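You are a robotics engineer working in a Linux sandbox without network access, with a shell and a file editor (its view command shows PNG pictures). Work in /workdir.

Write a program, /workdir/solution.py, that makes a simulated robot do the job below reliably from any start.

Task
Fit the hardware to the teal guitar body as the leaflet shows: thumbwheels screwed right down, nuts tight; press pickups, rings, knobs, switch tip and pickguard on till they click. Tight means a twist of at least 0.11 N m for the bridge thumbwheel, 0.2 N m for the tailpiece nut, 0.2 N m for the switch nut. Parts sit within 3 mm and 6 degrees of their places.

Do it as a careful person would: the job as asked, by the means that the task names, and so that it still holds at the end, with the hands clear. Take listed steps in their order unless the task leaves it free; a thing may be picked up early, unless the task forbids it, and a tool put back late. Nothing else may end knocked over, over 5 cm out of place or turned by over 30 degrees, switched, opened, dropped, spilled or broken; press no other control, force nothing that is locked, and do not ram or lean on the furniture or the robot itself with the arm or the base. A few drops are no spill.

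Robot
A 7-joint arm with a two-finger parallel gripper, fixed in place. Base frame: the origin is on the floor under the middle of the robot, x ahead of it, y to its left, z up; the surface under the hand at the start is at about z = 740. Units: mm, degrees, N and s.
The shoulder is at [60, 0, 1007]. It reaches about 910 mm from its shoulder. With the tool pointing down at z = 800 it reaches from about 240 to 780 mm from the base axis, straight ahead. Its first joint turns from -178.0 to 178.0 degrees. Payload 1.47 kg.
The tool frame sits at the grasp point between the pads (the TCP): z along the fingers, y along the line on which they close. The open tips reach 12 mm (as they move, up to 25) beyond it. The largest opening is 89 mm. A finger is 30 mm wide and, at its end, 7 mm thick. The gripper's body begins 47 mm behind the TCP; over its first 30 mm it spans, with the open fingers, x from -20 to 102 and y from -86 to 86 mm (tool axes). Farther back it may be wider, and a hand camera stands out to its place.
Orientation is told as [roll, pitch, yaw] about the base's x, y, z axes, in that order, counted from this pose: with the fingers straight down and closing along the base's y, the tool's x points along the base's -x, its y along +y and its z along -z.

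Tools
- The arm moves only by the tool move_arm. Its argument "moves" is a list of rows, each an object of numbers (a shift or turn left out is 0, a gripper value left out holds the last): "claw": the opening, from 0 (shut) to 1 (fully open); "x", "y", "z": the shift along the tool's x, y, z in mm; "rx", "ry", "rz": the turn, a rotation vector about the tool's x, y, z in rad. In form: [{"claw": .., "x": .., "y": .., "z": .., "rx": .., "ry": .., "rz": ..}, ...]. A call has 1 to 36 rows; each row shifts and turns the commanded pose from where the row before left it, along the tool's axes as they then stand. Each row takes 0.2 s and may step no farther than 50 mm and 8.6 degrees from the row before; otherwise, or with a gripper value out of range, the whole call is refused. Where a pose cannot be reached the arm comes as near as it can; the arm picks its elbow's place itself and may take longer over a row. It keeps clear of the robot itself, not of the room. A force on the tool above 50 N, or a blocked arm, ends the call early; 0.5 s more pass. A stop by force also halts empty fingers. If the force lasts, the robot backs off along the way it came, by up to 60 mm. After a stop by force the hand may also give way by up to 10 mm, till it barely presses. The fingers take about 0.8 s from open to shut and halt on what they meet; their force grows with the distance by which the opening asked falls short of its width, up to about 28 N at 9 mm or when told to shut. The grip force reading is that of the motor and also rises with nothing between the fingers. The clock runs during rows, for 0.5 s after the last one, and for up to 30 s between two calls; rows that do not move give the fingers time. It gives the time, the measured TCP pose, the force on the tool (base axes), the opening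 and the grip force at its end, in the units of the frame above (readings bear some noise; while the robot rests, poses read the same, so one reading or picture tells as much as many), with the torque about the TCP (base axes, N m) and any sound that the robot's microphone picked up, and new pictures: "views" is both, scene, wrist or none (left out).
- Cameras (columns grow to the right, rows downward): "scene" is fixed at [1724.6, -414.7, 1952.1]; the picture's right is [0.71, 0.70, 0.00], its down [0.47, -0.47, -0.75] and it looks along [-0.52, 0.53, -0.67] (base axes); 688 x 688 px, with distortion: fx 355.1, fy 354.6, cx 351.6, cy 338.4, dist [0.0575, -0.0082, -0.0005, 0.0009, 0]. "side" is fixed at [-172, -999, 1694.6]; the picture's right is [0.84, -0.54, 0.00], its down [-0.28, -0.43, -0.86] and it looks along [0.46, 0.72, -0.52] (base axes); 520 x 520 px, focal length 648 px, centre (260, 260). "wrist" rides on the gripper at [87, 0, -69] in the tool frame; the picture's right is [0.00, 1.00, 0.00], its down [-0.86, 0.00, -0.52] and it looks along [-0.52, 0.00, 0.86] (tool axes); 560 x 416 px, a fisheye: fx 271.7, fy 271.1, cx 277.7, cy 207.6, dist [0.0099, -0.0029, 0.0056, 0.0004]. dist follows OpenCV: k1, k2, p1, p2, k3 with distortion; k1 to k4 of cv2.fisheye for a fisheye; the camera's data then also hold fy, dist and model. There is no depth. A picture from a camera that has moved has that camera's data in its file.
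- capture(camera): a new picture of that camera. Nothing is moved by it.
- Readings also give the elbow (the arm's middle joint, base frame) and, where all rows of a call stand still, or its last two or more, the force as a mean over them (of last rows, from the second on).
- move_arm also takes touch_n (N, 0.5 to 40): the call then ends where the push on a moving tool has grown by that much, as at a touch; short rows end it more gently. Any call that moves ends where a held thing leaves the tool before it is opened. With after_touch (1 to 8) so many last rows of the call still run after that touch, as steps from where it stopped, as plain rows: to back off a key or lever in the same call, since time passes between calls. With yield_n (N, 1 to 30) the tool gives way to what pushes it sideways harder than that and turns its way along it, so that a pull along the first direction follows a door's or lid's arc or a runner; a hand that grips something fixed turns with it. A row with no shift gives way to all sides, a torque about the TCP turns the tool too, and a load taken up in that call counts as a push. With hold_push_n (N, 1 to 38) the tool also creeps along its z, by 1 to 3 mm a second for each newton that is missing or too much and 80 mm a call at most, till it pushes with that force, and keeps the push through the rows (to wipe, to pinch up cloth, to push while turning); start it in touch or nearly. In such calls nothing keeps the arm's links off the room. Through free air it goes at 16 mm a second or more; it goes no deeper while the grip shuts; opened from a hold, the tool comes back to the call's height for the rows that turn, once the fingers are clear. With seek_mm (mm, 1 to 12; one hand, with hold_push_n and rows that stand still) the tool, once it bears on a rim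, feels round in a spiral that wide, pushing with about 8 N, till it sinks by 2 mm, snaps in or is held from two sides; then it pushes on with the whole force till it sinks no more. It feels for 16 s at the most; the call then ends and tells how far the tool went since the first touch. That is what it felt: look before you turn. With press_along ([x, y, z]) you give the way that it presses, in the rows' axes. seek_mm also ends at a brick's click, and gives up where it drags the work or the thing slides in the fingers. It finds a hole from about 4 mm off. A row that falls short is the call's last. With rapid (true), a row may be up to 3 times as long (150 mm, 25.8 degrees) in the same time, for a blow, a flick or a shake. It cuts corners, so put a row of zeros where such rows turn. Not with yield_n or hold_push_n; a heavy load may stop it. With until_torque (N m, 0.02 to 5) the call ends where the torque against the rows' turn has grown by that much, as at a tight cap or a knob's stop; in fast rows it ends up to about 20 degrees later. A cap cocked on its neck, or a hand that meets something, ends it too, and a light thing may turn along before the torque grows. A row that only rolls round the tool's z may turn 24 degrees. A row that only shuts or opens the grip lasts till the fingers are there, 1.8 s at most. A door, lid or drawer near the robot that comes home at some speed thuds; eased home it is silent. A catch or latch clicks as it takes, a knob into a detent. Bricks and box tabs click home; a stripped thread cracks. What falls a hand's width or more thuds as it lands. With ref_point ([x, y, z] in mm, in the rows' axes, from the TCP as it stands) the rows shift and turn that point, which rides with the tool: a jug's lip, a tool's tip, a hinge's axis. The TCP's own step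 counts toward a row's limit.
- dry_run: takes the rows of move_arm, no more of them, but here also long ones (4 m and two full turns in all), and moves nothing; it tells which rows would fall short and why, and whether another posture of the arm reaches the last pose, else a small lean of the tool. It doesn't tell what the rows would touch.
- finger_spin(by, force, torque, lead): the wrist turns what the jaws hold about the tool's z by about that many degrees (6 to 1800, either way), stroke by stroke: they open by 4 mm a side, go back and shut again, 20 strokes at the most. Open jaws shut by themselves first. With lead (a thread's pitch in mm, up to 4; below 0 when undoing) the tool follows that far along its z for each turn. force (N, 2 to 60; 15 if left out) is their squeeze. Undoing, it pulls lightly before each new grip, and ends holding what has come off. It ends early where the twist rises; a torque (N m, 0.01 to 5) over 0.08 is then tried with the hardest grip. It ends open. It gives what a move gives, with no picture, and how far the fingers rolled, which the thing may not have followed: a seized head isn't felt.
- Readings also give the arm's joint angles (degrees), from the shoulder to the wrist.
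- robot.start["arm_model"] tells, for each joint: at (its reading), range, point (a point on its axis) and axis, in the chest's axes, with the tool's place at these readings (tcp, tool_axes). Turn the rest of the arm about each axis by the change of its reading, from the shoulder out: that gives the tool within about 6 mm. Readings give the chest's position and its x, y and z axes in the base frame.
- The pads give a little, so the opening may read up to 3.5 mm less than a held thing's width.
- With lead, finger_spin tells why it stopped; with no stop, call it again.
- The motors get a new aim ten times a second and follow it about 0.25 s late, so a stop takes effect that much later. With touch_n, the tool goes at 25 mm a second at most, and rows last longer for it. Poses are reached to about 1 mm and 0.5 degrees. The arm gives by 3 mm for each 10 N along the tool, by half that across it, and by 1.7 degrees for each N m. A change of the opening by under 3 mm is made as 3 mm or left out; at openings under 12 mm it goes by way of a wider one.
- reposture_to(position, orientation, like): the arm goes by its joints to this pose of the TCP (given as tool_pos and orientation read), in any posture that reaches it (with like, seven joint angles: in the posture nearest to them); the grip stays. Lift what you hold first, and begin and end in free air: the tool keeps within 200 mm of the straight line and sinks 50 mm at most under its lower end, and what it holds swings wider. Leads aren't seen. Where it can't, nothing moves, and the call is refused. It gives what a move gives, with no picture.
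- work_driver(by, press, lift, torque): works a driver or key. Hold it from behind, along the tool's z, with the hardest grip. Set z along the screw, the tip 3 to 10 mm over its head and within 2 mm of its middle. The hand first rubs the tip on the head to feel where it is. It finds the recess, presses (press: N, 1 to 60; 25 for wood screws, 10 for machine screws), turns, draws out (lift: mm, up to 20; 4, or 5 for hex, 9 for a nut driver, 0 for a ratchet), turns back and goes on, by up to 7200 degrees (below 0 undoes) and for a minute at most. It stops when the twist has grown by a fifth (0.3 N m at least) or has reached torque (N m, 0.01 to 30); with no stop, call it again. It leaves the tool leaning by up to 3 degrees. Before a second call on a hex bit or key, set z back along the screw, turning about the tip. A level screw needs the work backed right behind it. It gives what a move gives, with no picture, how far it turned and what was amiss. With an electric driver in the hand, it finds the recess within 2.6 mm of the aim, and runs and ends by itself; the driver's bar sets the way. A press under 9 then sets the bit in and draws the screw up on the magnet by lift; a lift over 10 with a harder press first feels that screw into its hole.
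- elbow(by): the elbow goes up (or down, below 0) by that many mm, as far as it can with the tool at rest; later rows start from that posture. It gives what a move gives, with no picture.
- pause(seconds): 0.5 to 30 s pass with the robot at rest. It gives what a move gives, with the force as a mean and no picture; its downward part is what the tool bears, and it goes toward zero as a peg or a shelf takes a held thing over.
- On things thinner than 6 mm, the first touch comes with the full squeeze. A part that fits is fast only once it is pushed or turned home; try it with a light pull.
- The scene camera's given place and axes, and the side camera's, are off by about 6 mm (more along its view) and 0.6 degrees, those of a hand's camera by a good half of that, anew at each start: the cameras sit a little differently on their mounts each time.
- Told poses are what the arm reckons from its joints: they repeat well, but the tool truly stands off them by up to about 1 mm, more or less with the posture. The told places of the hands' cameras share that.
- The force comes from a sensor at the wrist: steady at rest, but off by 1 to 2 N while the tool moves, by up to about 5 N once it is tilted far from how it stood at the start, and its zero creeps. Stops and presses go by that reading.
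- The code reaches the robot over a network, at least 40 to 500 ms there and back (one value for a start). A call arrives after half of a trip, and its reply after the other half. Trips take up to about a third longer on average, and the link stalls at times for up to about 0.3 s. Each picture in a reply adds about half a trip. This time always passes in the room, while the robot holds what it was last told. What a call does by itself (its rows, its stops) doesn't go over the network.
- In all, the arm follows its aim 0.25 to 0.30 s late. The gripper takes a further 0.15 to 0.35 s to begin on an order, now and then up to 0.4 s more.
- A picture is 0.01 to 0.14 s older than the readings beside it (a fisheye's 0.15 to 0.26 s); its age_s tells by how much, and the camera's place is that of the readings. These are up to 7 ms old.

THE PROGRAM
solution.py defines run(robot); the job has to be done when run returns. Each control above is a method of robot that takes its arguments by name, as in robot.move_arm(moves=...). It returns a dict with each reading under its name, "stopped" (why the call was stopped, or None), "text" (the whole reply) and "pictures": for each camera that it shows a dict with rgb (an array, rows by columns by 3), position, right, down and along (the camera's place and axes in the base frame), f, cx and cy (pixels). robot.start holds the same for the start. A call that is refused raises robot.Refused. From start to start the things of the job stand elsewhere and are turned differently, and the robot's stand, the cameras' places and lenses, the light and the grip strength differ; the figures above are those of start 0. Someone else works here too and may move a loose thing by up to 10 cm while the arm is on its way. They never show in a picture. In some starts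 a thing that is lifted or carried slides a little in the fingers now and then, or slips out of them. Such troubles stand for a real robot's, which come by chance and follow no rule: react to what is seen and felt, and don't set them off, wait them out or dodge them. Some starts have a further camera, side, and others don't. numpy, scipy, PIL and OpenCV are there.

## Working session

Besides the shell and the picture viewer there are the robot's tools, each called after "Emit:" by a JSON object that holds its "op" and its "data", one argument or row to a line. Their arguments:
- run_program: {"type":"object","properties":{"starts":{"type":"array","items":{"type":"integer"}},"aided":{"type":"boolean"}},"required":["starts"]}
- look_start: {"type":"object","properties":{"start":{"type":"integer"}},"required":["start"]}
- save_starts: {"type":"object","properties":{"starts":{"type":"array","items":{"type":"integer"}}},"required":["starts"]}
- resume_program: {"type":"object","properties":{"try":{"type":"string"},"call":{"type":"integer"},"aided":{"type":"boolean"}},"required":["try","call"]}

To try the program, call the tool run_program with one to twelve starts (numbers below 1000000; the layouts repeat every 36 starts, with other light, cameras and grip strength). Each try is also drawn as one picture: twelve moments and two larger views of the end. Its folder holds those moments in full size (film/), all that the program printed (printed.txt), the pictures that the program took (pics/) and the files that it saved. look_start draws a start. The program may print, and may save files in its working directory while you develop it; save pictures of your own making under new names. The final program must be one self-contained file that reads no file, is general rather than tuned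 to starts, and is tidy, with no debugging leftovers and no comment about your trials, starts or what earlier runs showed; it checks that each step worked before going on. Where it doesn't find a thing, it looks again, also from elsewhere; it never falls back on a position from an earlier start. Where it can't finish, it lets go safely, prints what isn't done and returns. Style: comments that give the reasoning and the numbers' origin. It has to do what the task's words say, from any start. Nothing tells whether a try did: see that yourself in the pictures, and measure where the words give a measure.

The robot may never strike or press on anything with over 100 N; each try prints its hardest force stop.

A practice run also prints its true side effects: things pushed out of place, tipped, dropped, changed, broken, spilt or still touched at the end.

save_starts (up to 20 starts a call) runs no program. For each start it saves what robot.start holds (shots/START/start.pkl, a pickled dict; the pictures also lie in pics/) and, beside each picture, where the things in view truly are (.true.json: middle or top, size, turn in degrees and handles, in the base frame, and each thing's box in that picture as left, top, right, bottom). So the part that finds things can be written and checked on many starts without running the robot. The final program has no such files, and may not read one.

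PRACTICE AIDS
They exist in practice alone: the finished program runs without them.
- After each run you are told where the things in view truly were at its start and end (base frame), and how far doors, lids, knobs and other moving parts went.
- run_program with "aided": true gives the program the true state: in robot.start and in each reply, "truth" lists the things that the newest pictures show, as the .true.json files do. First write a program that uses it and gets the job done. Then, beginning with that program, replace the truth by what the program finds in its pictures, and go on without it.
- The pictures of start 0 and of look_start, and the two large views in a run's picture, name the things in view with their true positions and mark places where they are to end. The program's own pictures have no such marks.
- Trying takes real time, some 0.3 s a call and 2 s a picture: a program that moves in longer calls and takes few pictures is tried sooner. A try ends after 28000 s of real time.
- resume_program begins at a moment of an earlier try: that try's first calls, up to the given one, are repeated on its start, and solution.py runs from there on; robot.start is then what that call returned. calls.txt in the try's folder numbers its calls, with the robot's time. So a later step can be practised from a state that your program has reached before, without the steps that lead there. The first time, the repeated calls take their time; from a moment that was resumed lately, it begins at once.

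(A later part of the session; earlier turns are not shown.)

View /workdir/v/a.png

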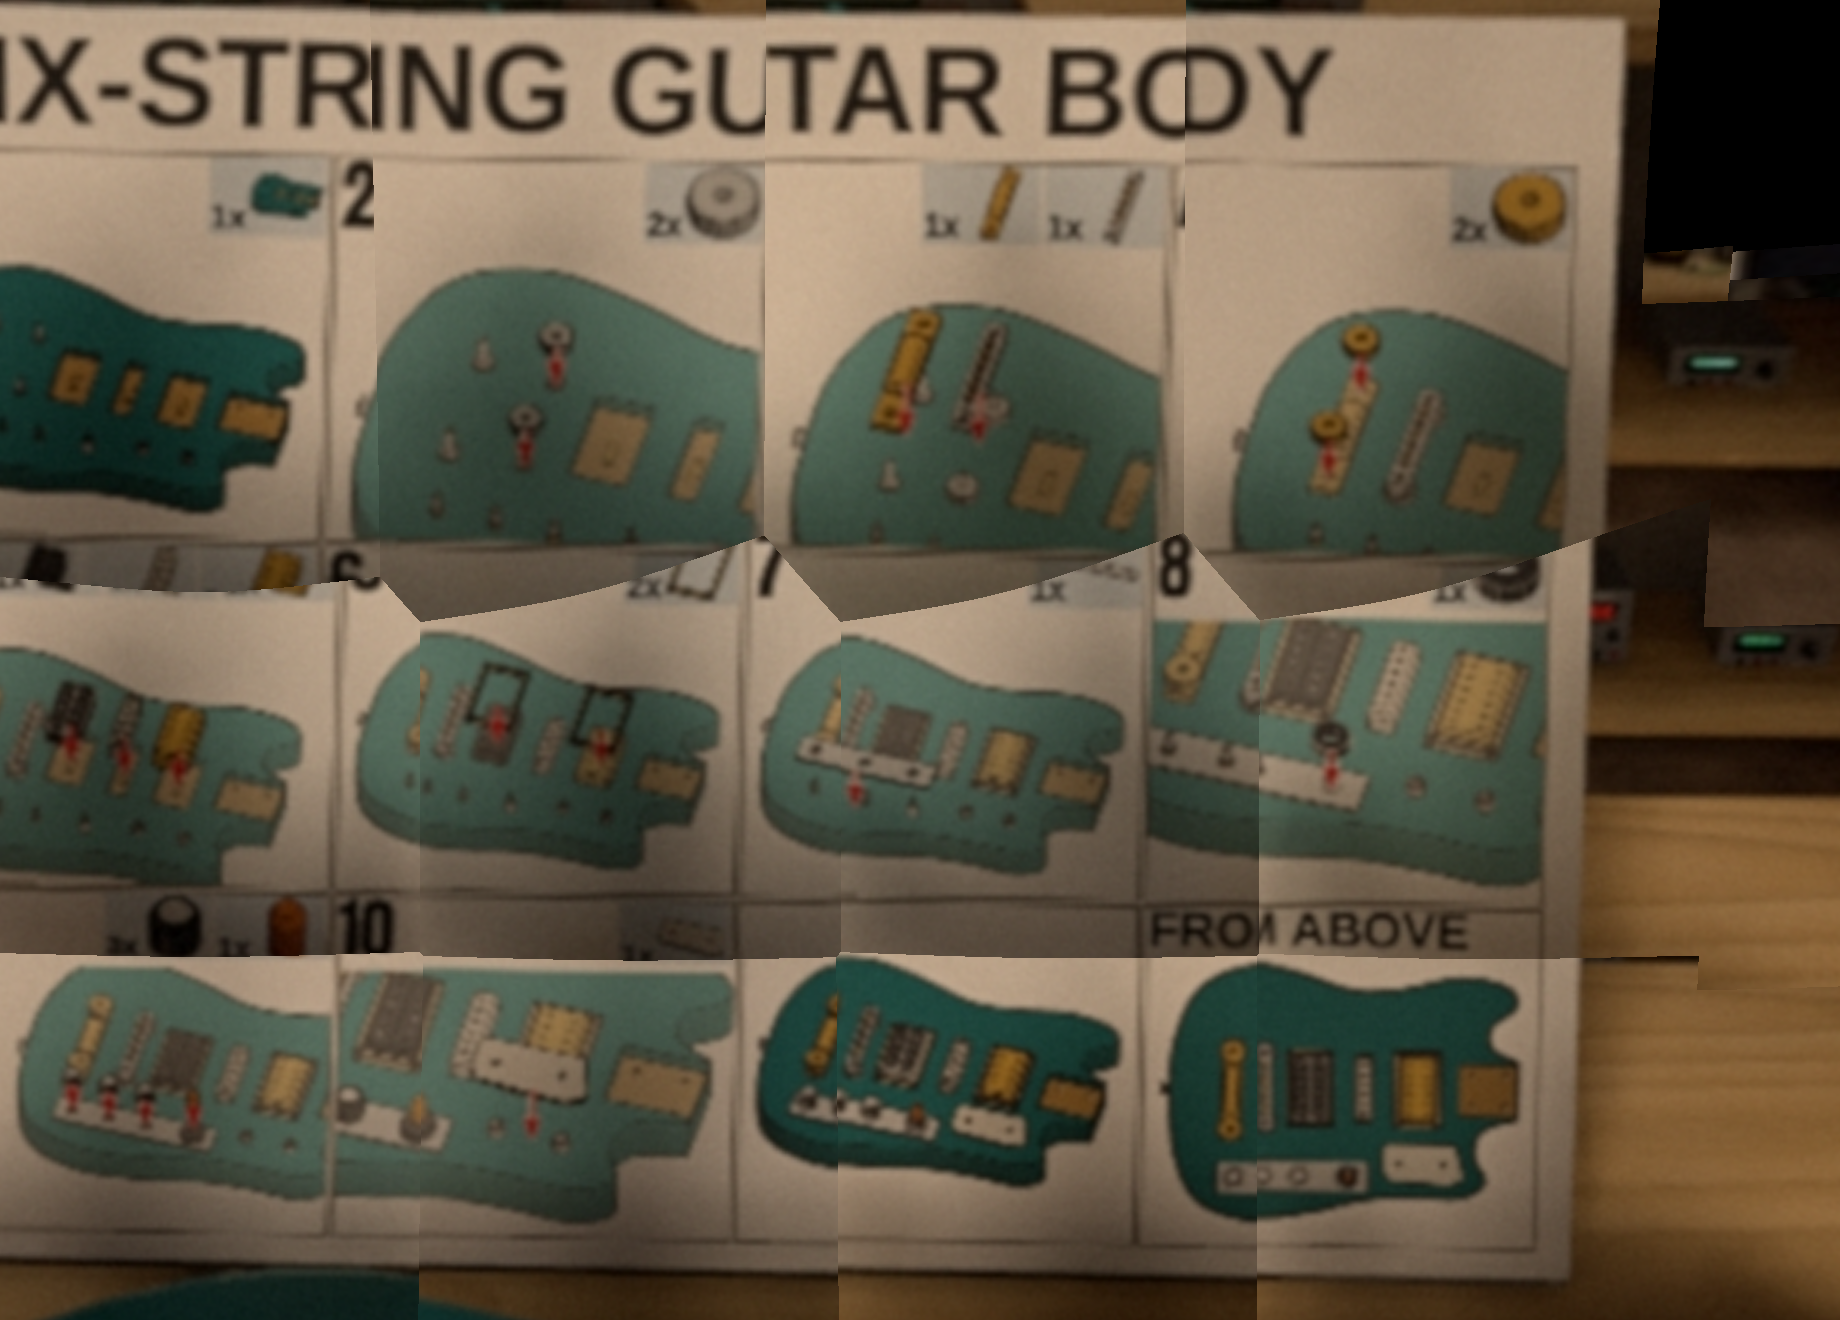

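```bash
cd /workdir && python3 -c "
import cv2,numpy as np
a=cv2.imread('v/leaf8.png');b=cv2.imread('v/leaf10.png')
g=lambda i:np.clip((i/255.)**0.7*290,0,255).astype('uint8')
cv2.imwrite('v/a.png',g(np.vstack([a[250:950,200:1300],b[250:950,200:1300]])))
"
```

```text
(no output)
```

View /workdir/v/a.png

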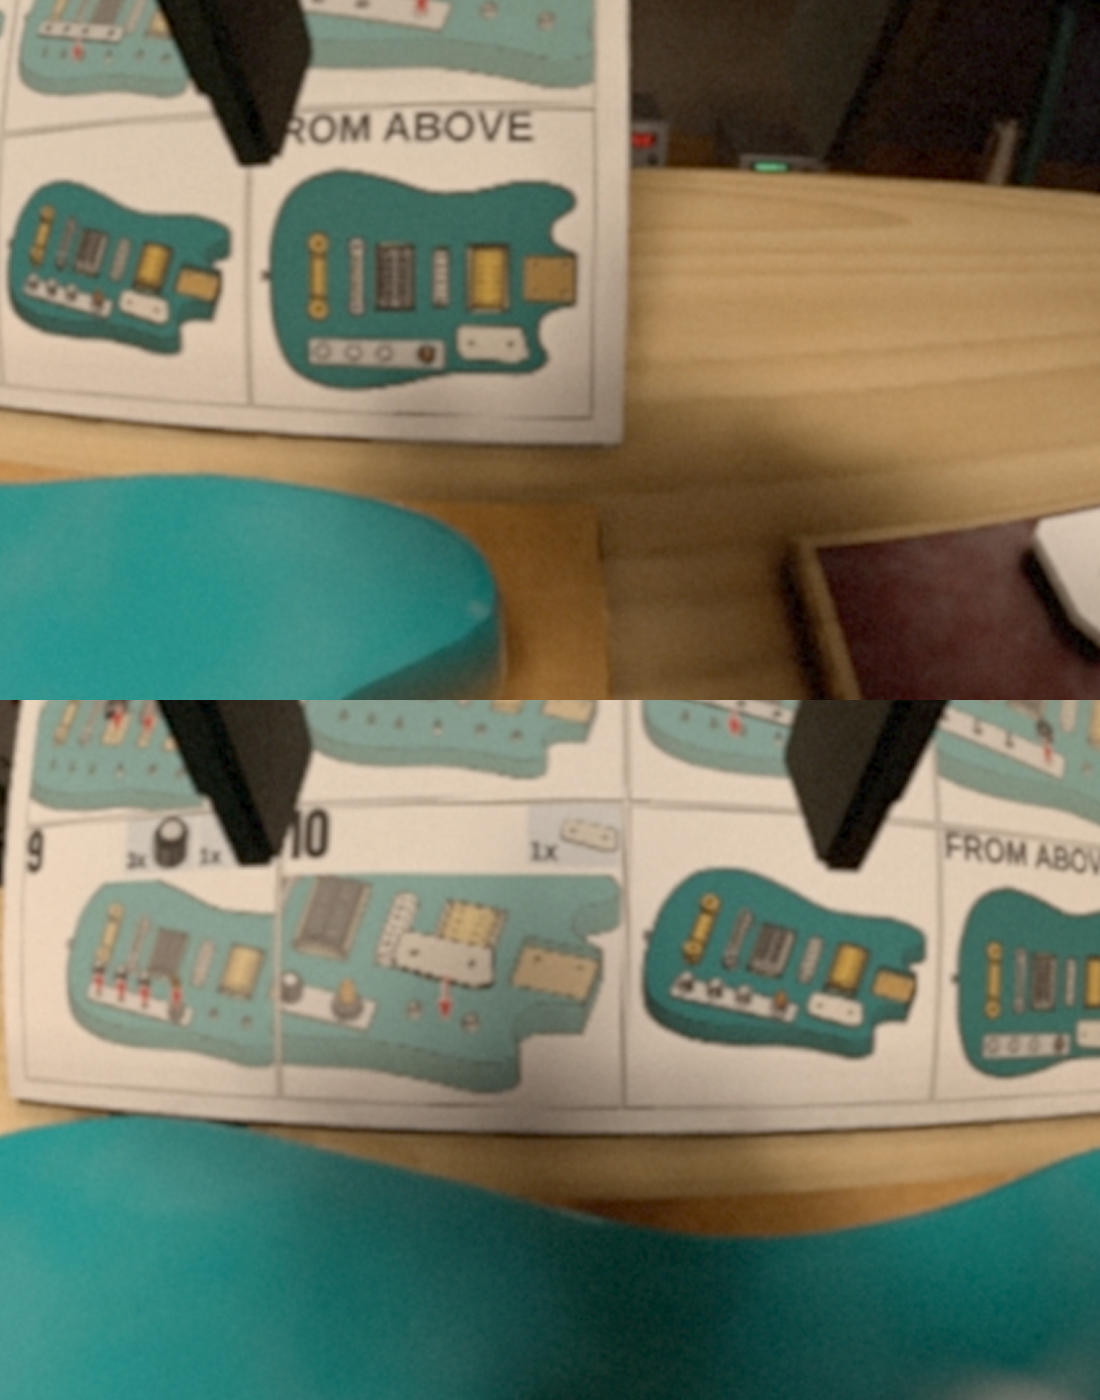

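```bash
cd /workdir && cat > /tmp/k.py <<'E'
import pickle,numpy as np
from scipy.spatial.transform import Rotation as Rot
np.set_printoptions(precision=2,suppress=True)
for s in (0,2,12,19):
    m=pickle.load(open(f'shots/{s}/start.pkl','rb'))['arm_model']
    P=np.array(m['point']);A=np.array(m['axis']);A/=np.linalg.norm(A,axis=1)[:,None];at=np.radians(m['at'])
    T=np.eye(4); out=[]
    for i in range(7):
        p=T[:3,:3]@P[i]+T[:3,3]; a=T[:3,:3]@A[i]
        out.append(np.r_[p,a])
        M=np.eye(4); M[:3,:3]=Rot.from_rotvec(-at[i]*A[i]).as_matrix(); M[:3,3]=P[i]-M[:3,:3]@P[i]; T=T@M
    print(np.array(out)); print(T[:3,:3]@m['tcp']+T[:3,3]); print(T[:3,:3]@np.array(m['tool_axes']).T)
    if s==2: break
log=pickle.load(open('runs/004_start0/log.pkl','rb'))
for r in (log[0],log[-1]): print(len(r['truth']), type(r['truth']), str(r['truth'])[:600])
E
python3 /tmp/k.py
```

```text
[[ 60.     0.     0.     0.     0.     1.  ]
 [ 60.     0.     0.     0.     1.     0.  ]
 [ 60.01  -0.01 292.95   0.     0.     1.  ]
 [112.49   0.03 292.97  -0.     1.    -0.  ]
 [ 34.97   0.03 635.45  -0.     0.     1.  ]
 [ 34.97   0.03 635.45  -0.     1.    -0.  ]
 [-41.05   0.03 732.46   0.     0.     1.  ]]
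[-41.06   0.02 882.26]
[[-1.  0.  0.]
 [-0. -1.  0.]
 [ 0.  0.  1.]]
[[ 60.     0.     0.     0.     0.     1.  ]
 [ 60.     0.     0.    -0.     1.     0.  ]
 [ 59.97  -0.03 292.99   0.    -0.     1.  ]
 [112.54  -0.02 292.96  -0.     1.    -0.  ]
 [ 35.02  -0.   635.4    0.     0.     1.  ]
 [ 35.02  -0.   635.4   -0.     1.     0.  ]
 [-40.97  -0.06 732.43  -0.     0.     1.  ]]
[-41.03  -0.14 882.23]
[[-1.  0. -0.]
 [-0. -1.  0.]
 [-0.  0.  1.]]
16 <class 'list'> [{'name': 'guitar body', 'centre': [608.0, 37.0, 777.0], 'size': [386.0, 274.0, 67.0], 'yaw': -90.0, 'tilt': 0, 'foot_top_z': [744.0, 811.0]}, {'name': 'guitar bridge', 'centre': [633.0, 405.0, 755.0], 'size': [14.0, 88.0, 14.0], 'yaw': 0.0, 'tilt': 0, 'foot_top_z': [748.0, 762.0]}, {'name': 'tailpiece', 'centre': [670.0, 330.0, 756.0], 'size': [20.0, 104.0, 16.0], 'yaw': 0.0, 'tilt': 0, 'foot_top_z': [748.0, 764.0]}, {'name': 'control plate', 'centre': [718.0, 365.0, 757.0], 'size': [172.0, 32.0, 3.0], 'yaw': -90.0, 'tilt': 0, 'foot_top_z': [756.0, 759.0]}, {'name': 'bridge thumbwheel', 'cent
16 <class 'list'> [{'name': 'guitar body', 'centre': [608.0, 37.0, 777.0], 'size': [386.0, 274.0, 67.0], 'yaw': -90.0, 'tilt': 0, 'foot_top_z': [744.0, 811.0]}, {'name': 'guitar bridge', 'centre': [633.0, 405.0, 755.0], 'size': [14.0, 88.0, 14.0], 'yaw': 0.0, 'tilt': 0, 'foot_top_z': [748.0, 762.0]}, {'name': 'tailpiece', 'centre': [670.0, 330.0, 756.0], 'size': [20.0, 104.0, 16.0], 'yaw': 0.0, 'tilt': 0, 'foot_top_z': [748.0, 764.0]}, {'name': 'control plate', 'centre': [718.0, 365.0, 757.0], 'size': [172.0, 32.0, 3.0], 'yaw': -90.0, 'tilt': 0, 'foot_top_z': [756.0, 759.0]}, {'name': 'bridge thumbwheel', 'cent
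```

```bash
cd /workdir && cat > dev/core0.py <<'E'
import numpy as np, pickle, os, time
from scipy.spatial.transform import Rotation as Rot
np.set_printoptions(precision=2,suppress=True,linewidth=160)
R0=np.diag([-1.,1,-1])
def rot(v): return Rot.from_rotvec(v).as_matrix()
def rotd(ax,deg): return rot(np.radians(deg)*np.array(ax,float))
def logr(R): return Rot.from_matrix(R).as_rotvec()
def pose(p=(0,0,0),R=np.eye(3)):
    T=np.eye(4); T[:3,:3]=R; T[:3,3]=p; return T
def rpy(a,b,c): return Rot.from_euler('xyz',[a,b,c],degrees=True).as_matrix()@R0
def tool(yaw,tilt=0):
    "tilt>0: camera side up"
    return rotd((0,0,1),yaw)@R0@rotd((0,1,0),tilt)
class Arm:
    def __init__(s,robot):
        s.robot=robot; s.last=robot.start; m=robot.start['arm_model']
        s.P=np.array(m['point'])+robot.start['chest position']; s.A=np.array(m['axis']); s.A/=np.linalg.norm(s.A,axis=1)[:,None]
        s.at=np.array(m['at']); s.lim=np.array(m['range'])
        s.T0=pose(np.array(m['tcp'])+robot.start['chest position'],Rot.from_matrix(np.array(m['tool_axes']).T).as_matrix())
        s.log=[]
    def fk(s,q):
        R=np.eye(3); t=np.zeros(3); pts=[]; axs=[]
        for p,a,d in zip(s.P,s.A,np.radians(q-s.at)):
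            pts.append(R@p+t); axs.append(R@a)
            Q=rot(a*d); t=t+R@(p-Q@p); R=R@Q
        return pose(t,R)@s.T0,np.array(pts),np.array(axs)
    def ik(s,T):
        w=T[:3,3]-247*T[:3,2]
        az=np.degrees(np.arctan2(w[1],w[0]-60))
        q=np.array([az,20,0,90,0,70,0.])
        E=s.fk(q)[0]; q[6]=np.degrees(np.arctan2(T[:3,0]@E[:3,1],T[:3,0]@E[:3,0]))
        for it in range(60):
            E,pts,axs=s.fk(q)
            e=np.r_[T[:3,3]-E[:3,3],300*logr(T[:3,:3]@E[:3,:3].T)]
            if np.linalg.norm(e)<0.05: break
            J=np.r_[np.cross(axs,E[:3,3]-pts).T,300*axs.T]; J[:,2]*=0.3
            d=J.T@np.linalg.solve(J@J.T+100*np.eye(6),e); d[2]*=0.3
            d=np.degrees(d); q=q+d*min(1,15/np.abs(d).max())
            q[3]=max(q[3],12)
        else: return None
        q[6]=(q[6]+180)%360-180
        if (q<s.lim[:,0]).any() or (q>s.lim[:,1]).any(): return None
        return q
    @property
    def T(s): return pose(s.last['tool_pos'],rpy(*s.last['orientation']))
    @property
    def q(s): return np.array(s.last['joint angles'])
    def call(s,name,**kw):
        s.last=getattr(s.robot,name)(**kw); s.log.append(s.last); return s.last
    def rows(s,T0,T1,step=45,turn=8):
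        rv=logr(T0[:3,:3].T@T1[:3,:3]); dp=T1[:3,3]-T0[:3,3]
        n=int(max(1,np.ceil(np.linalg.norm(dp)/step),np.ceil(np.degrees(np.linalg.norm(rv))/turn)))
        return [dict(zip(('x','y','z','rx','ry','rz'),map(float,np.r_[(T0[:3,:3]@rot(rv*k/n)).T@dp/n,rv/n]))) for k in range(n)]
    def line(s,T,step=45,still=1,claw=None,**kw):
        rows=s.rows(s.T,T,step)+[{} for _ in range(still)]
        if claw is not None: rows[0]['claw']=float(claw/89)
        while len(rows)>36:
            s.call('move_arm',moves=rows[:36]); rows=rows[36:]
        return s.call('move_arm',moves=rows,**kw)
    def jump(s,T):
        q=s.ik(T)
        if q is None: raise ValueError('no ik')
        o=Rot.from_matrix(T[:3,:3]@R0.T).as_euler('xyz',degrees=True)
        s.call('reposture_to',position=[float(v) for v in T[:3,3]],orientation=[float(v) for v in o],like=[float(v) for v in q])
        return q
    def err(s,T): return np.r_[s.T[:3,3]-T[:3,3],np.degrees(logr(s.T[:3,:3]@T[:3,:3].T))]
    def grip(s,w):
        return s.call('move_arm',moves=[{'claw':float(np.clip(w/89,0,1))}])
    def snap(s):
        r=s.robot.capture(camera='wrist'); c=r['pictures']['wrist']; c['T']=s.T; c['width']=s.last['grip_width']; s.log.append(r); return c
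CAM=np.array([87,0,-69.]); 
def view(P,yaw,dist,tilt=0,off=0):
    "tool pose whose camera has P at dist, off degrees below the picture's middle"
    R=tool(yaw,tilt); a=np.radians(31.2+off); d=np.array([-np.sin(a),0,np.cos(a)])
    return pose(np.array(P,float)-R@(CAM+dist*d),R)
E
cat > solution.py <<'E'
import sys; sys.path.insert(0,'/workdir/dev')
from core0 import *
def run(robot):
    a=Arm(robot); pics=[]
    print(a.fk(a.q)[0],a.T)
    print(tool(0,30))
    def look(T,tag,jump=False):
        t=time.time()
        if jump:
            up=a.T.copy(); up[2,3]=max(up[2,3],960); a.line(up)
            U=T.copy(); U[2,3]=max(U[2,3],960)
            q=a.jump(U); print('jump',q,a.q,a.err(U),a.last['time_s'])
        a.line(T,still=2); e=a.err(T); a.line(T,still=2); 
        t1=time.time()
        c=a.snap(); c['tag']=tag; pics.append(c)
        print(tag,e,a.err(T),a.q,a.last['time_s'],round(t1-t,1),round(time.time()-t1,1),[k for k in a.last if 'reach' in k])
    for yaw in (90,-90,180):
        first=True
        for P in [(590,150,789),(560,60,789),(570,-40,789),(590,-120,789)]:
            look(view(P,yaw,160,0,-15),f'body{yaw}',first); first=False
    look(view((610,30,789),180,330,0,-20),'bodyall')
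    look(view((610,30,789),90,330,0,-20),'bodyall',True)
    pickle.dump(pics,open('pics.pkl','wb'))
    print(a.last['text'])
E
```

```text
(no output)
```

Emit:
{"op": "run_program", "data": {
  "starts": [8]
}}

```text
start 8: the program ran to its end; ended at 74 s after 50 calls; force stops 0; side effects: none; picture: runs/005_start8/film.png
truly, at the start (base frame, mm): guitar body middle [609.0, 23.0, 777.0], turned -90.0 degrees; guitar bridge middle [633.0, 405.0, 755.0], turned 0.0 degrees; tailpiece middle [625.0, 282.0, 756.0], turned 128.0 degrees; control plate middle [718.0, 365.0, 757.0], turned -90.0 degrees; bridge thumbwheel middle [485.0, 427.0, 752.0], turned -90.0 degrees; bridge thumbwheel middle [485.0, 365.0, 752.0], turned -90.0 degrees; tailpiece nut middle [646.0, 479.0, 746.0], turned 171.0 degrees; tailpiece nut middle [591.0, 365.0, 754.0], turned -90.0 degrees; neck pickup middle [478.0, -403.0, 761.0], turned 104.0 degrees; middle pickup middle [499.0, -301.0, 757.0], turned -164.0 degrees; bridge pickup middle [428.0, -213.0, 757.0], turned 102.0 degrees; pickup ring middle [612.0, -280.0, 752.0], turned -90.0 degrees; pickup ring middle [612.0, -370.0, 752.0], turned -90.0 degrees; switch nut middle [470.0, 321.0, 752.0], turned 43.0 degrees; switch tip middle [498.0, 483.0, 746.0], turned 137.0 degrees; dome knob middle [365.0, 404.0, 749.0], turned -153.0 degrees
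truly, at the end (base frame, mm): guitar body middle [609.0, 23.0, 777.0], turned -90.0 degrees; guitar bridge middle [633.0, 405.0, 755.0], turned 0.0 degrees; tailpiece middle [625.0, 282.0, 756.0], turned 128.0 degrees; control plate middle [718.0, 365.0, 757.0], turned -90.0 degrees; bridge thumbwheel middle [485.0, 427.0, 752.0], turned -90.0 degrees; bridge thumbwheel middle [485.0, 365.0, 752.0], turned -90.0 degrees; tailpiece nut middle [646.0, 479.0, 746.0], turned 171.0 degrees; tailpiece nut middle [591.0, 365.0, 754.0], turned -90.0 degrees; neck pickup middle [478.0, -403.0, 761.0], turned 104.0 degrees; middle pickup middle [499.0, -301.0, 757.0], turned -164.0 degrees; bridge pickup middle [428.0, -213.0, 757.0], turned 102.0 degrees; pickup ring middle [612.0, -280.0, 752.0], turned -90.0 degrees; pickup ring middle [612.0, -370.0, 752.0], turned -90.0 degrees; switch nut middle [470.0, 321.0, 752.0], turned 43.0 degrees; switch tip middle [498.0, 483.0, 746.0], turned 137.0 degrees; dome knob middle [365.0, 404.0, 749.0], turned -153.0 degrees
] [  8.2  13.7  -8.3 116.    2.6  50.3  88.7] 17.7 1.9 1.1 []
body90 [ 0.5   0.04 -0.05 -0.3   0.2  -0.  ] [-0.1   0.44 -0.25 -0.   -0.2   0.  ] [  1.8  18.4 -11.  109.8   4.4  52.1  78.6] 21.3 1.7 0.9 []
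jump [ 11.48  13.83  -0.   100.78  -0.    65.4  -78.53] [  9.3  13.9   2.5 100.7  -0.8  65.5 -78. ] [-0.3   0.06 -0.3  -0.2  -0.    0.1 ] 27.3
body-90 [ 0.2  -0.14  0.25  0.1   0.1   0.  ] [ 0.2  -0.14  0.35  0.1   0.1   0.  ] [ 11.5  19.1  -0.1 108.1   0.2  52.8 -78.7] 30.4 5.3 0.9 []
body-90 [-1.    0.26  0.15  0.1  -0.1  -0.2 ] [ 0.7   0.56 -0.25  0.1  -0.   -0.1 ] [  4.8  12.2  -2.9 118.1   0.9  49.7 -88.5] 34.1 1.8 1.1 []
body-90 [-0.1  -0.54 -0.05  0.1  -0.1   0.1 ] [ 0.6   0.26 -0.35  0.1  -0.1   0.1 ] [  -3.1   15.1   -6.5  114.2    2.3   50.8 -100.9] 37.8 1.7 0.9 []
body-90 [-0.5  -0.64  0.75 -0.3   0.3  -0.2 ] [ 0.    0.26  0.05  0.   -0.1   0.3 ] [  -9.6   21.6   -8.3  104.9    3.8   53.7 -109.9] 41.5 2.1 0.8 []
jump [ 17.1    8.02   0.   108.41  -0.    63.58  17.1 ] [ 19.    8.   -2.1 108.4   0.5  63.6  16.8] [ 0.16  0.2   0.3   0.2  -0.   -0.2 ] 47.0
body180 [-0.24 -0.6  -0.65 -0.    0.1   0.4 ] [ 0.46  0.1   0.65  0.    0.1  -0.1 ] [ 18.8  13.9  -1.8 115.6   0.6  50.6  16.8] 50.1 4.6 0.9 []
body180 [-0.74  0.2  -0.05 -0.3  -0.3  -0.  ] [-0.24 -0.2  -0.15  0.1   0.1  -0.  ] [ 12.8   5.5  -5.5 126.9   0.9  47.7   6.7] 53.8 2.0 0.9 []
body180 [ 0.06 -0.    0.35  0.1   0.1  -0.  ] [-0.14  0.1  -0.75  0.1   0.1  -0.  ] [  5.5   7.  -10.7 125.1   1.9  48.1  -6.3] 57.6 1.8 1.2 []
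body180 [-0.04 -0.2   0.85 -0.3  -0.3  -0.2 ] [ 0.56  0.   -0.25  0.1   0.    0.3 ] [ -0.6  12.9 -13.8 117.5   4.1  50.  -17. ] 61.1 1.7 0.9 []
bodyall [ 0.3  -0.3  -0.02  0.    0.3  -0.2 ] [ 0.2  -0.   -0.02 -0.   -0.4  -0.2 ] [ 9.5  9.4 -6.9 93.1  1.1 77.2  2.7] 65.5 2.4 1.0 []
jump [ 5.5  14.8   0.   85.72 -0.   79.49 95.49] [ 6.9 14.8 -1.5 85.7  0.2 79.5 95.1] [ 0.   -0.   -0.12 -0.2  -0.    0.2 ] 70.2
bodyall [ 0.1  -0.1   0.18  0.2   0.3  -0.4 ] [-0.1  -0.1  -0.02  0.1  -0.4   0.1 ] [ 6.7 14.4 -1.5 86.3  0.5 78.9 95.1] 73.1 4.1 0.9 []
time_s: 73.1
tool_pos: [609.9, 52.8, 1043.7]
orientation: [-0.4, -0.1, 90.1]
force: [0.2, -0.2, -0.3]
mean force: [0.16, -0.11, -0.21]
torque: [0.03, 0.04, -0.01]
grip_width: 88.8
gripper_force: 0.1
joint angles: [6.7, 14.4, -1.5, 86.3, 0.5, 78.9, 95.1]
elbow: [183.0, 13.1, 1277.9]
joints allow a turn about the tool's z of: [80.0, -280.0]
chest position: [0.1, 0.1, 1006.9]
chest axes: [[1.0, 0.0, 0.0], [0.0, 1.0, 0.0], [0.0, 0.0, 1.0]]
```

```bash
cd /workdir && cat > /tmp/s.py <<'E'
import sys; sys.path.insert(0,'dev')
from cam import *
pics=pickle.load(open('runs/005_start8/pics.pkl','rb'))
print(pics[0].keys())
ims=[cv2.resize(pics[i]['rgb'],None,fx=1.7,fy=1.7,interpolation=cv2.INTER_CUBIC) for i in (0,1,5,3)]
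cv2.imwrite('v/a.png',np.vstack([np.hstack(ims[:2]),np.hstack(ims[2:])])[...,::-1])
for c in pics: 
    T=c['T']; print(np.round(T[:3,:3].T@(c['position']-T[:3,3]),2), np.round(T[:3,:3].T@c['along'],4),np.round(T[:3,:3].T@c['right'],4))
E
python3 /tmp/s.py
```

```text
dict_keys(['position', 'right', 'down', 'along', 'f', 'cx', 'cy', 'fy', 'dist', 'model', 'age_s', 'rgb', 'T', 'width', 'tag'])
[ 86.6    0.67 -69.5 ] [-0.5185 -0.0013  0.8551] [-9.e-04  1.e+00  8.e-04]
[ 86.7    0.58 -69.6 ] [-0.519  -0.0014  0.8548] [-1.4e-03  1.0e+00  8.0e-04]
[ 86.58   0.72 -69.55] [-0.5176 -0.0017  0.8556] [-0.0015  1.      0.0011]
[ 87.     0.66 -69.3 ] [-0.5184 -0.      0.8552] [-1.1e-03  1.0e+00 -7.0e-04]
[ 86.82  -0.62 -69.45] [-5.161e-01  1.000e-04  8.565e-01] [-1.1e-03  1.0e+00 -7.0e-04]
[ 86.32  -0.45 -69.45] [-5.162e-01  4.000e-04  8.564e-01] [-0.0016  1.     -0.0014]
[ 86.62  -0.53 -69.45] [-5.171e-01 -8.000e-04  8.560e-01] [-8.e-04  1.e+00  3.e-04]
[ 86.9   -0.42 -69.2 ] [-0.5165  0.      0.8562] [-1.e-03  1.e+00 -6.e-04]
[ 8.598e+01  5.000e-02 -6.945e+01] [-0.5162 -0.0014  0.8565] [-0.0012  1.      0.001 ]
[ 8.608e+01  8.000e-02 -6.945e+01] [-0.5161 -0.0014  0.8565] [-3.0e-04  1.0e+00  1.6e-03]
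[ 85.88  -0.22 -69.25] [-0.5164 -0.0013  0.8563] [-3.0e-04  1.0e+00  1.4e-03]
[ 86.    -0.27 -69.1 ] [-5.175e-01 -8.000e-04  8.557e-01] [-9.e-04  1.e+00  4.e-04]
[ 86.29  -0.1  -69.6 ] [-5.159e-01 -5.000e-04  8.566e-01] [-2.e-04  1.e+00  5.e-04]
[ 86.68   0.47 -69.56] [-5.186e-01 -3.000e-04  8.549e-01] [-2.e-04  1.e+00  2.e-04]
```

View /workdir/v/a.png

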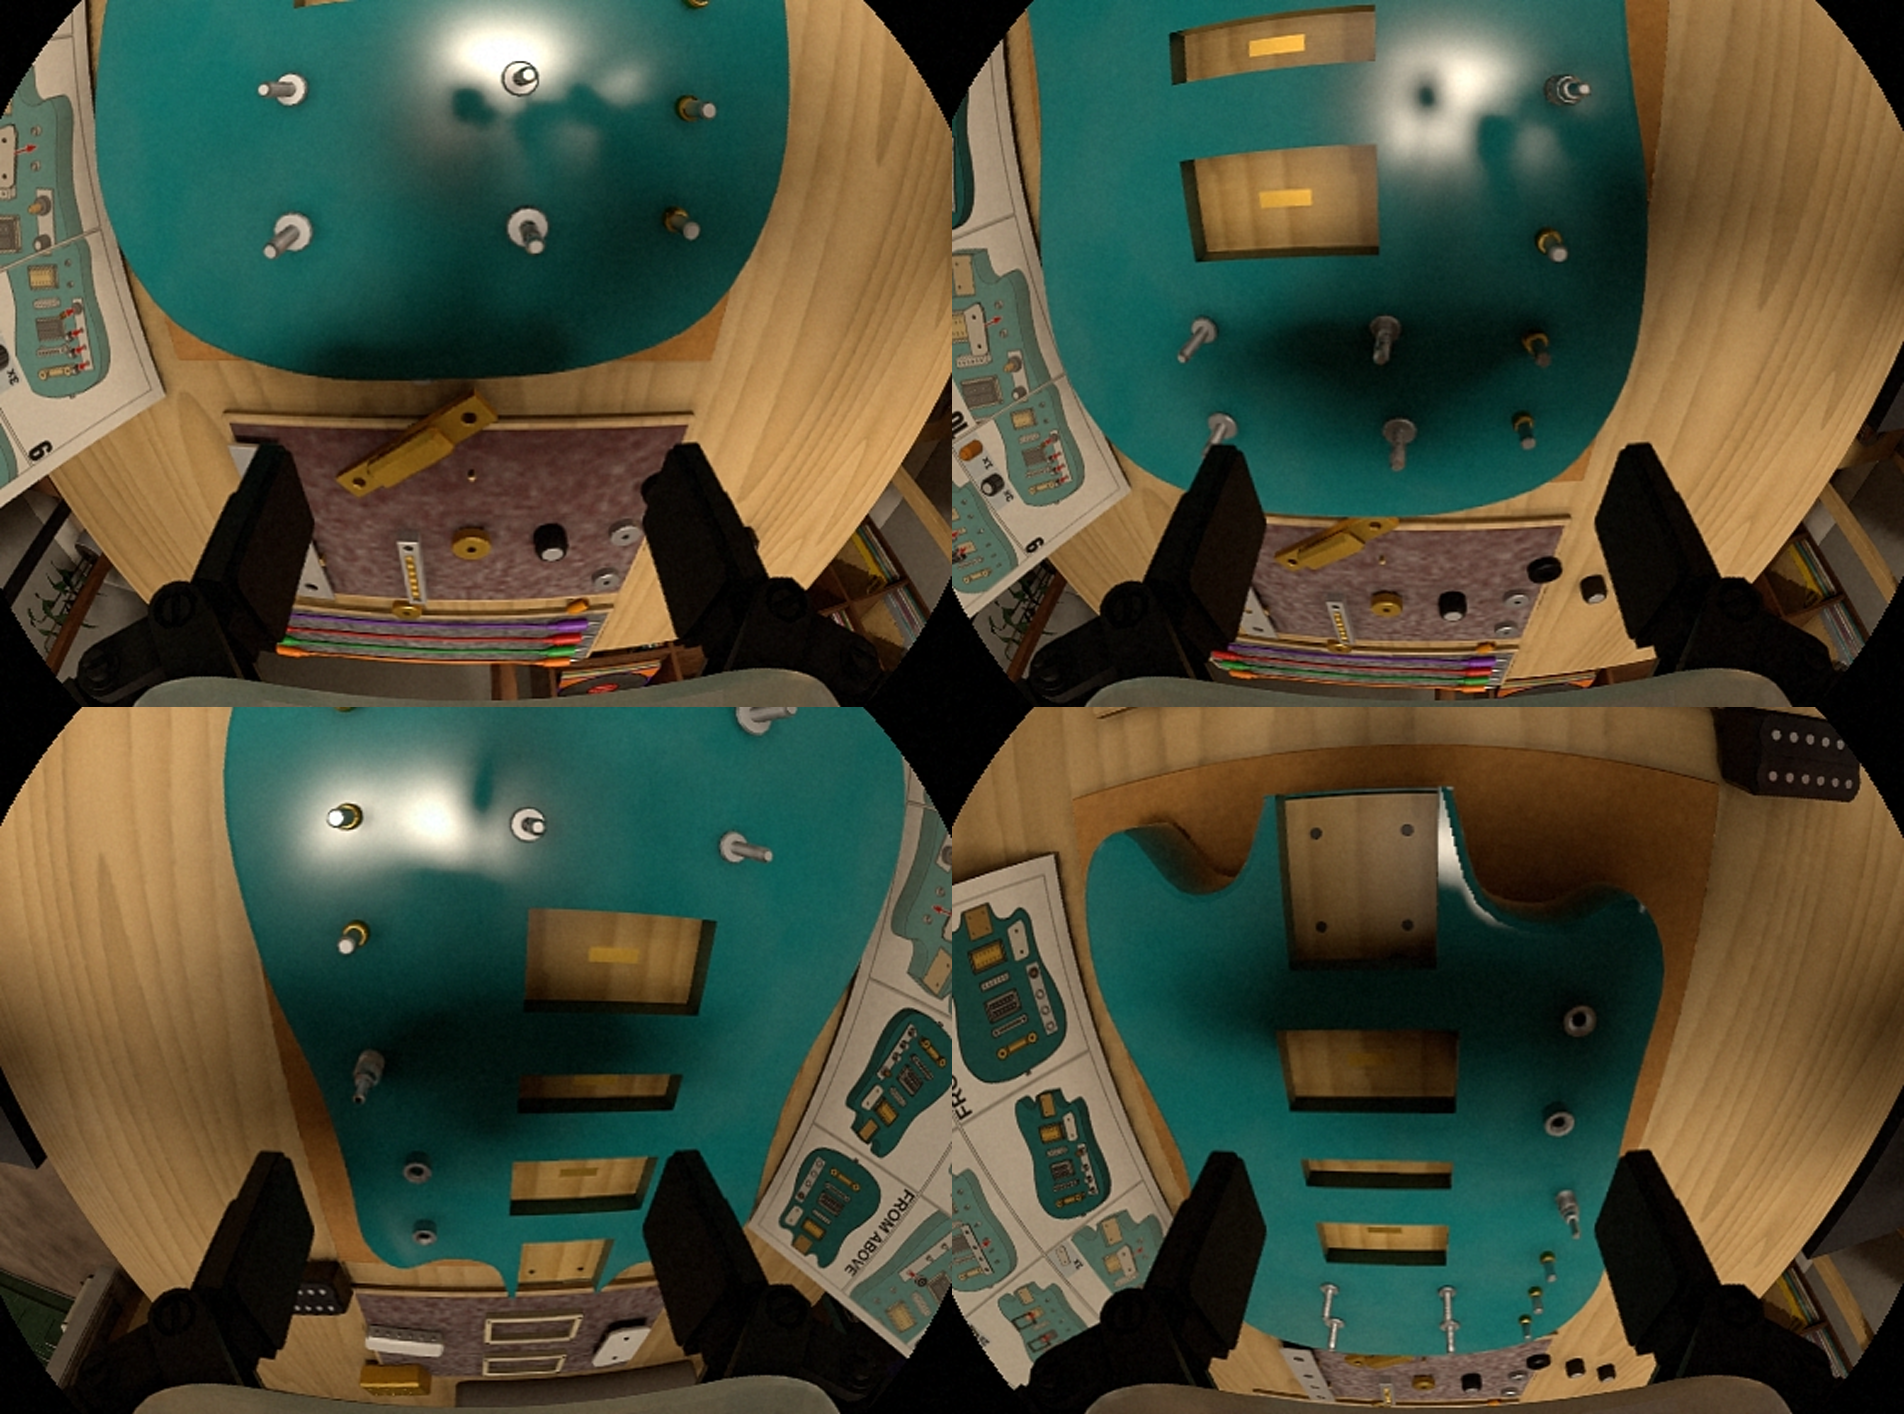

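```bash
cd /workdir && cat > solution.py <<'E'
import sys; sys.path.insert(0,'/workdir/dev')
from core0 import *
def run(robot):
    a=Arm(robot); pics=[]
    def look(T,tag,jump=False):
        q=a.ik(T)
        if q is None: print('no ik',tag); return
        if jump or abs(q[6]-a.q[6])>60:
            up=a.T.copy(); up[2,3]=max(up[2,3],900); a.line(up)
            U=T.copy(); U[2,3]=max(U[2,3],900)
            q=a.jump(U)
        a.line(T,still=2)
        c=a.snap(); c['tag']=tag; pics.append(c)
        if np.abs(a.err(T)).max()>2: print(tag,a.err(T))
    look(view((485,380,750),0,135,0,-10),'L',True)
    for P,t in [((560,380,750),0),((630,400,750),0),((640,300,750),0),((718,330,755),15),((718,410,755),20),((500,480,745),0)]:
        look(view(P,0,135,t,-10 if t==0 else 0),'L0')
    for P,t in [((485,380,750),0),((600,380,750),0),((630,300,750),0),((500,480,745),0)]:
        look(view(P,90,170,t,20),'L90')
    for P,t in [((430,-213,760),0),((500,-300,760),0),((480,-400,760),0),((612,-280,750),0),((612,-370,750),0),((710,-325,750),15)]:
        look(view(P,0,150,t,-10 if t==0 else 0),'R0')
    for P,t in [((430,-213,760),0),((500,-300,760),0),((612,-280,750),0),((680,-325,750),0)]:
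        look(view(P,-80,190,t,20),'R90')
    for P in [(520,120,789),(520,0,789),(520,-80,789),(600,150,789)]:
        look(view(P,30,160,0,22),'B')
    pickle.dump(pics,open('pics.pkl','wb'))
    T=pose((550,0,900),tool(90)); a.jump(T)
    C=a.T.copy()
    for d in [(0,0,0),(0,0,0),(.2,0,0),(.2,0,0),(.2,0,0),(.5,0,0),(.5,0,0),(-.5,0,0),(-.5,0,0),(0,1,0),(0,-1,0),(0,0,1),(0,0,1),(0,0,1),(0,0,5),(0,0,5),(0,0,-10),(0,0,10),(20,0,0),(-20,0,0),(0,0,0)]:
        a.call('move_arm',moves=[dict(x=d[0],y=d[1],z=d[2]),{},{}]); C=C@pose(d)
        e=a.err(C); print(d,C[:3,:3].T@e[:3],e[3:])
E
```

```text
(no output)
```

Emit:
{"op": "run_program", "data": {
  "starts": [8],
  "aided": true
}}

```text
start 8: the program ran to its end; ended at 112 s after 72 calls; force stops 0; side effects: none; picture: runs/006_start8/film.png
truly, at the start (base frame, mm): guitar body middle [609.0, 23.0, 777.0], turned -90.0 degrees; guitar bridge middle [633.0, 405.0, 755.0], turned 0.0 degrees; tailpiece middle [625.0, 282.0, 756.0], turned 128.0 degrees; control plate middle [718.0, 365.0, 757.0], turned -90.0 degrees; bridge thumbwheel middle [485.0, 427.0, 752.0], turned -90.0 degrees; bridge thumbwheel middle [485.0, 365.0, 752.0], turned -90.0 degrees; tailpiece nut middle [646.0, 479.0, 746.0], turned 171.0 degrees; tailpiece nut middle [591.0, 365.0, 754.0], turned -90.0 degrees; neck pickup middle [478.0, -403.0, 761.0], turned 104.0 degrees; middle pickup middle [499.0, -301.0, 757.0], turned -164.0 degrees; bridge pickup middle [428.0, -213.0, 757.0], turned 102.0 degrees; pickup ring middle [612.0, -280.0, 752.0], turned -90.0 degrees; pickup ring middle [612.0, -370.0, 752.0], turned -90.0 degrees; switch nut middle [470.0, 321.0, 752.0], turned 43.0 degrees; switch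 tip middle [498.0, 483.0, 746.0], turned 137.0 degrees; dome knob middle [365.0, 404.0, 749.0], turned -153.0 degrees
truly, at the end (base frame, mm): guitar body middle [605.0, -1.0, 777.0], turned -78.0 degrees; guitar bridge middle [633.0, 405.0, 755.0], turned 0.0 degrees; tailpiece middle [625.0, 282.0, 756.0], turned 128.0 degrees; control plate middle [718.0, 365.0, 757.0], turned -90.0 degrees; bridge thumbwheel middle [485.0, 427.0, 752.0], turned -90.0 degrees; bridge thumbwheel middle [485.0, 365.0, 752.0], turned -90.0 degrees; tailpiece nut middle [646.0, 479.0, 746.0], turned 171.0 degrees; tailpiece nut middle [591.0, 365.0, 754.0], turned -90.0 degrees; neck pickup middle [478.0, -403.0, 761.0], turned 104.0 degrees; middle pickup middle [499.0, -301.0, 757.0], turned -164.0 degrees; bridge pickup middle [428.0, -213.0, 757.0], turned 102.0 degrees; pickup ring middle [612.0, -280.0, 752.0], turned -90.0 degrees; pickup ring middle [612.0, -370.0, 752.0], turned -90.0 degrees; switch nut middle [470.0, 321.0, 752.0], turned 43.0 degrees; switch tip middle [498.0, 483.0, 746.0], turned 137.0 degrees; dome knob middle [365.0, 404.0, 749.0], turned -153.0 degrees
no ik L0
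no ik L0
no ik L0
no ik R0
(0, 0, 0) [-0.8 -0.5 -0.4] [ 0.1 -0.1 -0.1]
(0, 0, 0) [-0.8 -0.5 -0.4] [ 0.1 -0.1 -0.1]
(0.2, 0, 0) [-1.  -0.5 -0.4] [ 0.1 -0.1 -0.1]
(0.2, 0, 0) [-0.4  0.3 -0.6] [ 0.1 -0.1 -0.1]
(0.2, 0, 0) [-0.7  0.3 -0.6] [ 0.1 -0.1 -0.1]
(0.5, 0, 0) [-0.6 -0.2 -0.2] [ 0.1 -0.1 -0.1]
(0.5, 0, 0) [-1.2 -0.2 -0.3] [ 0.1 -0.1 -0.1]
(-0.5, 0, 0) [-0.6 -0.2 -0.3] [ 0.1 -0.1 -0.1]
(-0.5, 0, 0) [-0.8  0.1 -0.4] [ 0.1 -0.1 -0.1]
(0, 1, 0) [-0.7 -0.8 -0.4] [ 0.1 -0.1 -0.1]
(0, -1, 0) [-0.6  0.2 -0.4] [ 0.1 -0.1 -0.1]
(0, 0, 1) [-0.9 -0.   0.1] [ 0.1 -0.1 -0.1]
(0, 0, 1) [-0.7  0.2 -0.3] [ 0.1 -0.1 -0.1]
(0, 0, 1) [-0.8 -0.2 -0.2] [ 0.1 -0.1 -0.1]
(0, 0, 5) [-0.71 -0.31 -0.5 ] [ 0.1 -0.1 -0.1]
(0, 0, 5) [-0.52  0.08 -0.1 ] [ 0.1 -0.1 -0.1]
(0, 0, -10) [-0.51  0.39 -0.1 ] [ 0.1 -0.1 -0.1]
(0, 0, 10) [-0.52 -0.12 -0.4 ] [ 0.1 -0.1 -0.1]
(20, 0, 0) [-1.02 -0.42 -0.67] [ 0.1 -0.1 -0.1]
(-20, 0, 0) [-0.42 -0.22 -0.8 ] [ 0.1 -0.1 -0.1]
(0, 0, 0) [-0.32 -0.22 -0.7 ] [ 0.1 -0.1 -0.1]
```

```bash
cd /workdir && cat > /tmp/s.py <<'E'
import sys; sys.path.insert(0,'dev')
from cam import *
pics=pickle.load(open('runs/006_start8/pics.pkl','rb'))
print(len(pics),[c['tag'] for c in pics])
ims=[cv2.resize(c['rgb'],None,fx=.68,fy=.68,interpolation=cv2.INTER_AREA) for c in pics]
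for i,im in enumerate(ims): cv2.putText(im,str(i),(5,25),0,.8,(255,255,0),2)
while len(ims)%5: ims.append(ims[0]*0)
cv2.imwrite('v/a.png',np.vstack([np.hstack(ims[i:i+5]) for i in range(0,len(ims),5)])[...,::-1])
E
python3 /tmp/s.py; head -20 runs/006_start8/printed.txt | cut -c1-200
```

```text
21 ['L', 'L0', 'L0', 'L0', 'L90', 'L90', 'L90', 'L90', 'R0', 'R0', 'R0', 'R0', 'R0', 'R90', 'R90', 'R90', 'R90', 'B', 'B', 'B', 'B']
no ik L0
no ik L0
no ik L0
no ik R0
(0, 0, 0) [-0.8 -0.5 -0.4] [ 0.1 -0.1 -0.1]
(0, 0, 0) [-0.8 -0.5 -0.4] [ 0.1 -0.1 -0.1]
(0.2, 0, 0) [-1.  -0.5 -0.4] [ 0.1 -0.1 -0.1]
(0.2, 0, 0) [-0.4  0.3 -0.6] [ 0.1 -0.1 -0.1]
(0.2, 0, 0) [-0.7  0.3 -0.6] [ 0.1 -0.1 -0.1]
(0.5, 0, 0) [-0.6 -0.2 -0.2] [ 0.1 -0.1 -0.1]
(0.5, 0, 0) [-1.2 -0.2 -0.3] [ 0.1 -0.1 -0.1]
(-0.5, 0, 0) [-0.6 -0.2 -0.3] [ 0.1 -0.1 -0.1]
(-0.5, 0, 0) [-0.8  0.1 -0.4] [ 0.1 -0.1 -0.1]
(0, 1, 0) [-0.7 -0.8 -0.4] [ 0.1 -0.1 -0.1]
(0, -1, 0) [-0.6  0.2 -0.4] [ 0.1 -0.1 -0.1]
(0, 0, 1) [-0.9 -0.   0.1] [ 0.1 -0.1 -0.1]
(0, 0, 1) [-0.7  0.2 -0.3] [ 0.1 -0.1 -0.1]
(0, 0, 1) [-0.8 -0.2 -0.2] [ 0.1 -0.1 -0.1]
(0, 0, 5) [-0.71 -0.31 -0.5 ] [ 0.1 -0.1 -0.1]
(0, 0, 5) [-0.52  0.08 -0.1 ] [ 0.1 -0.1 -0.1]
```

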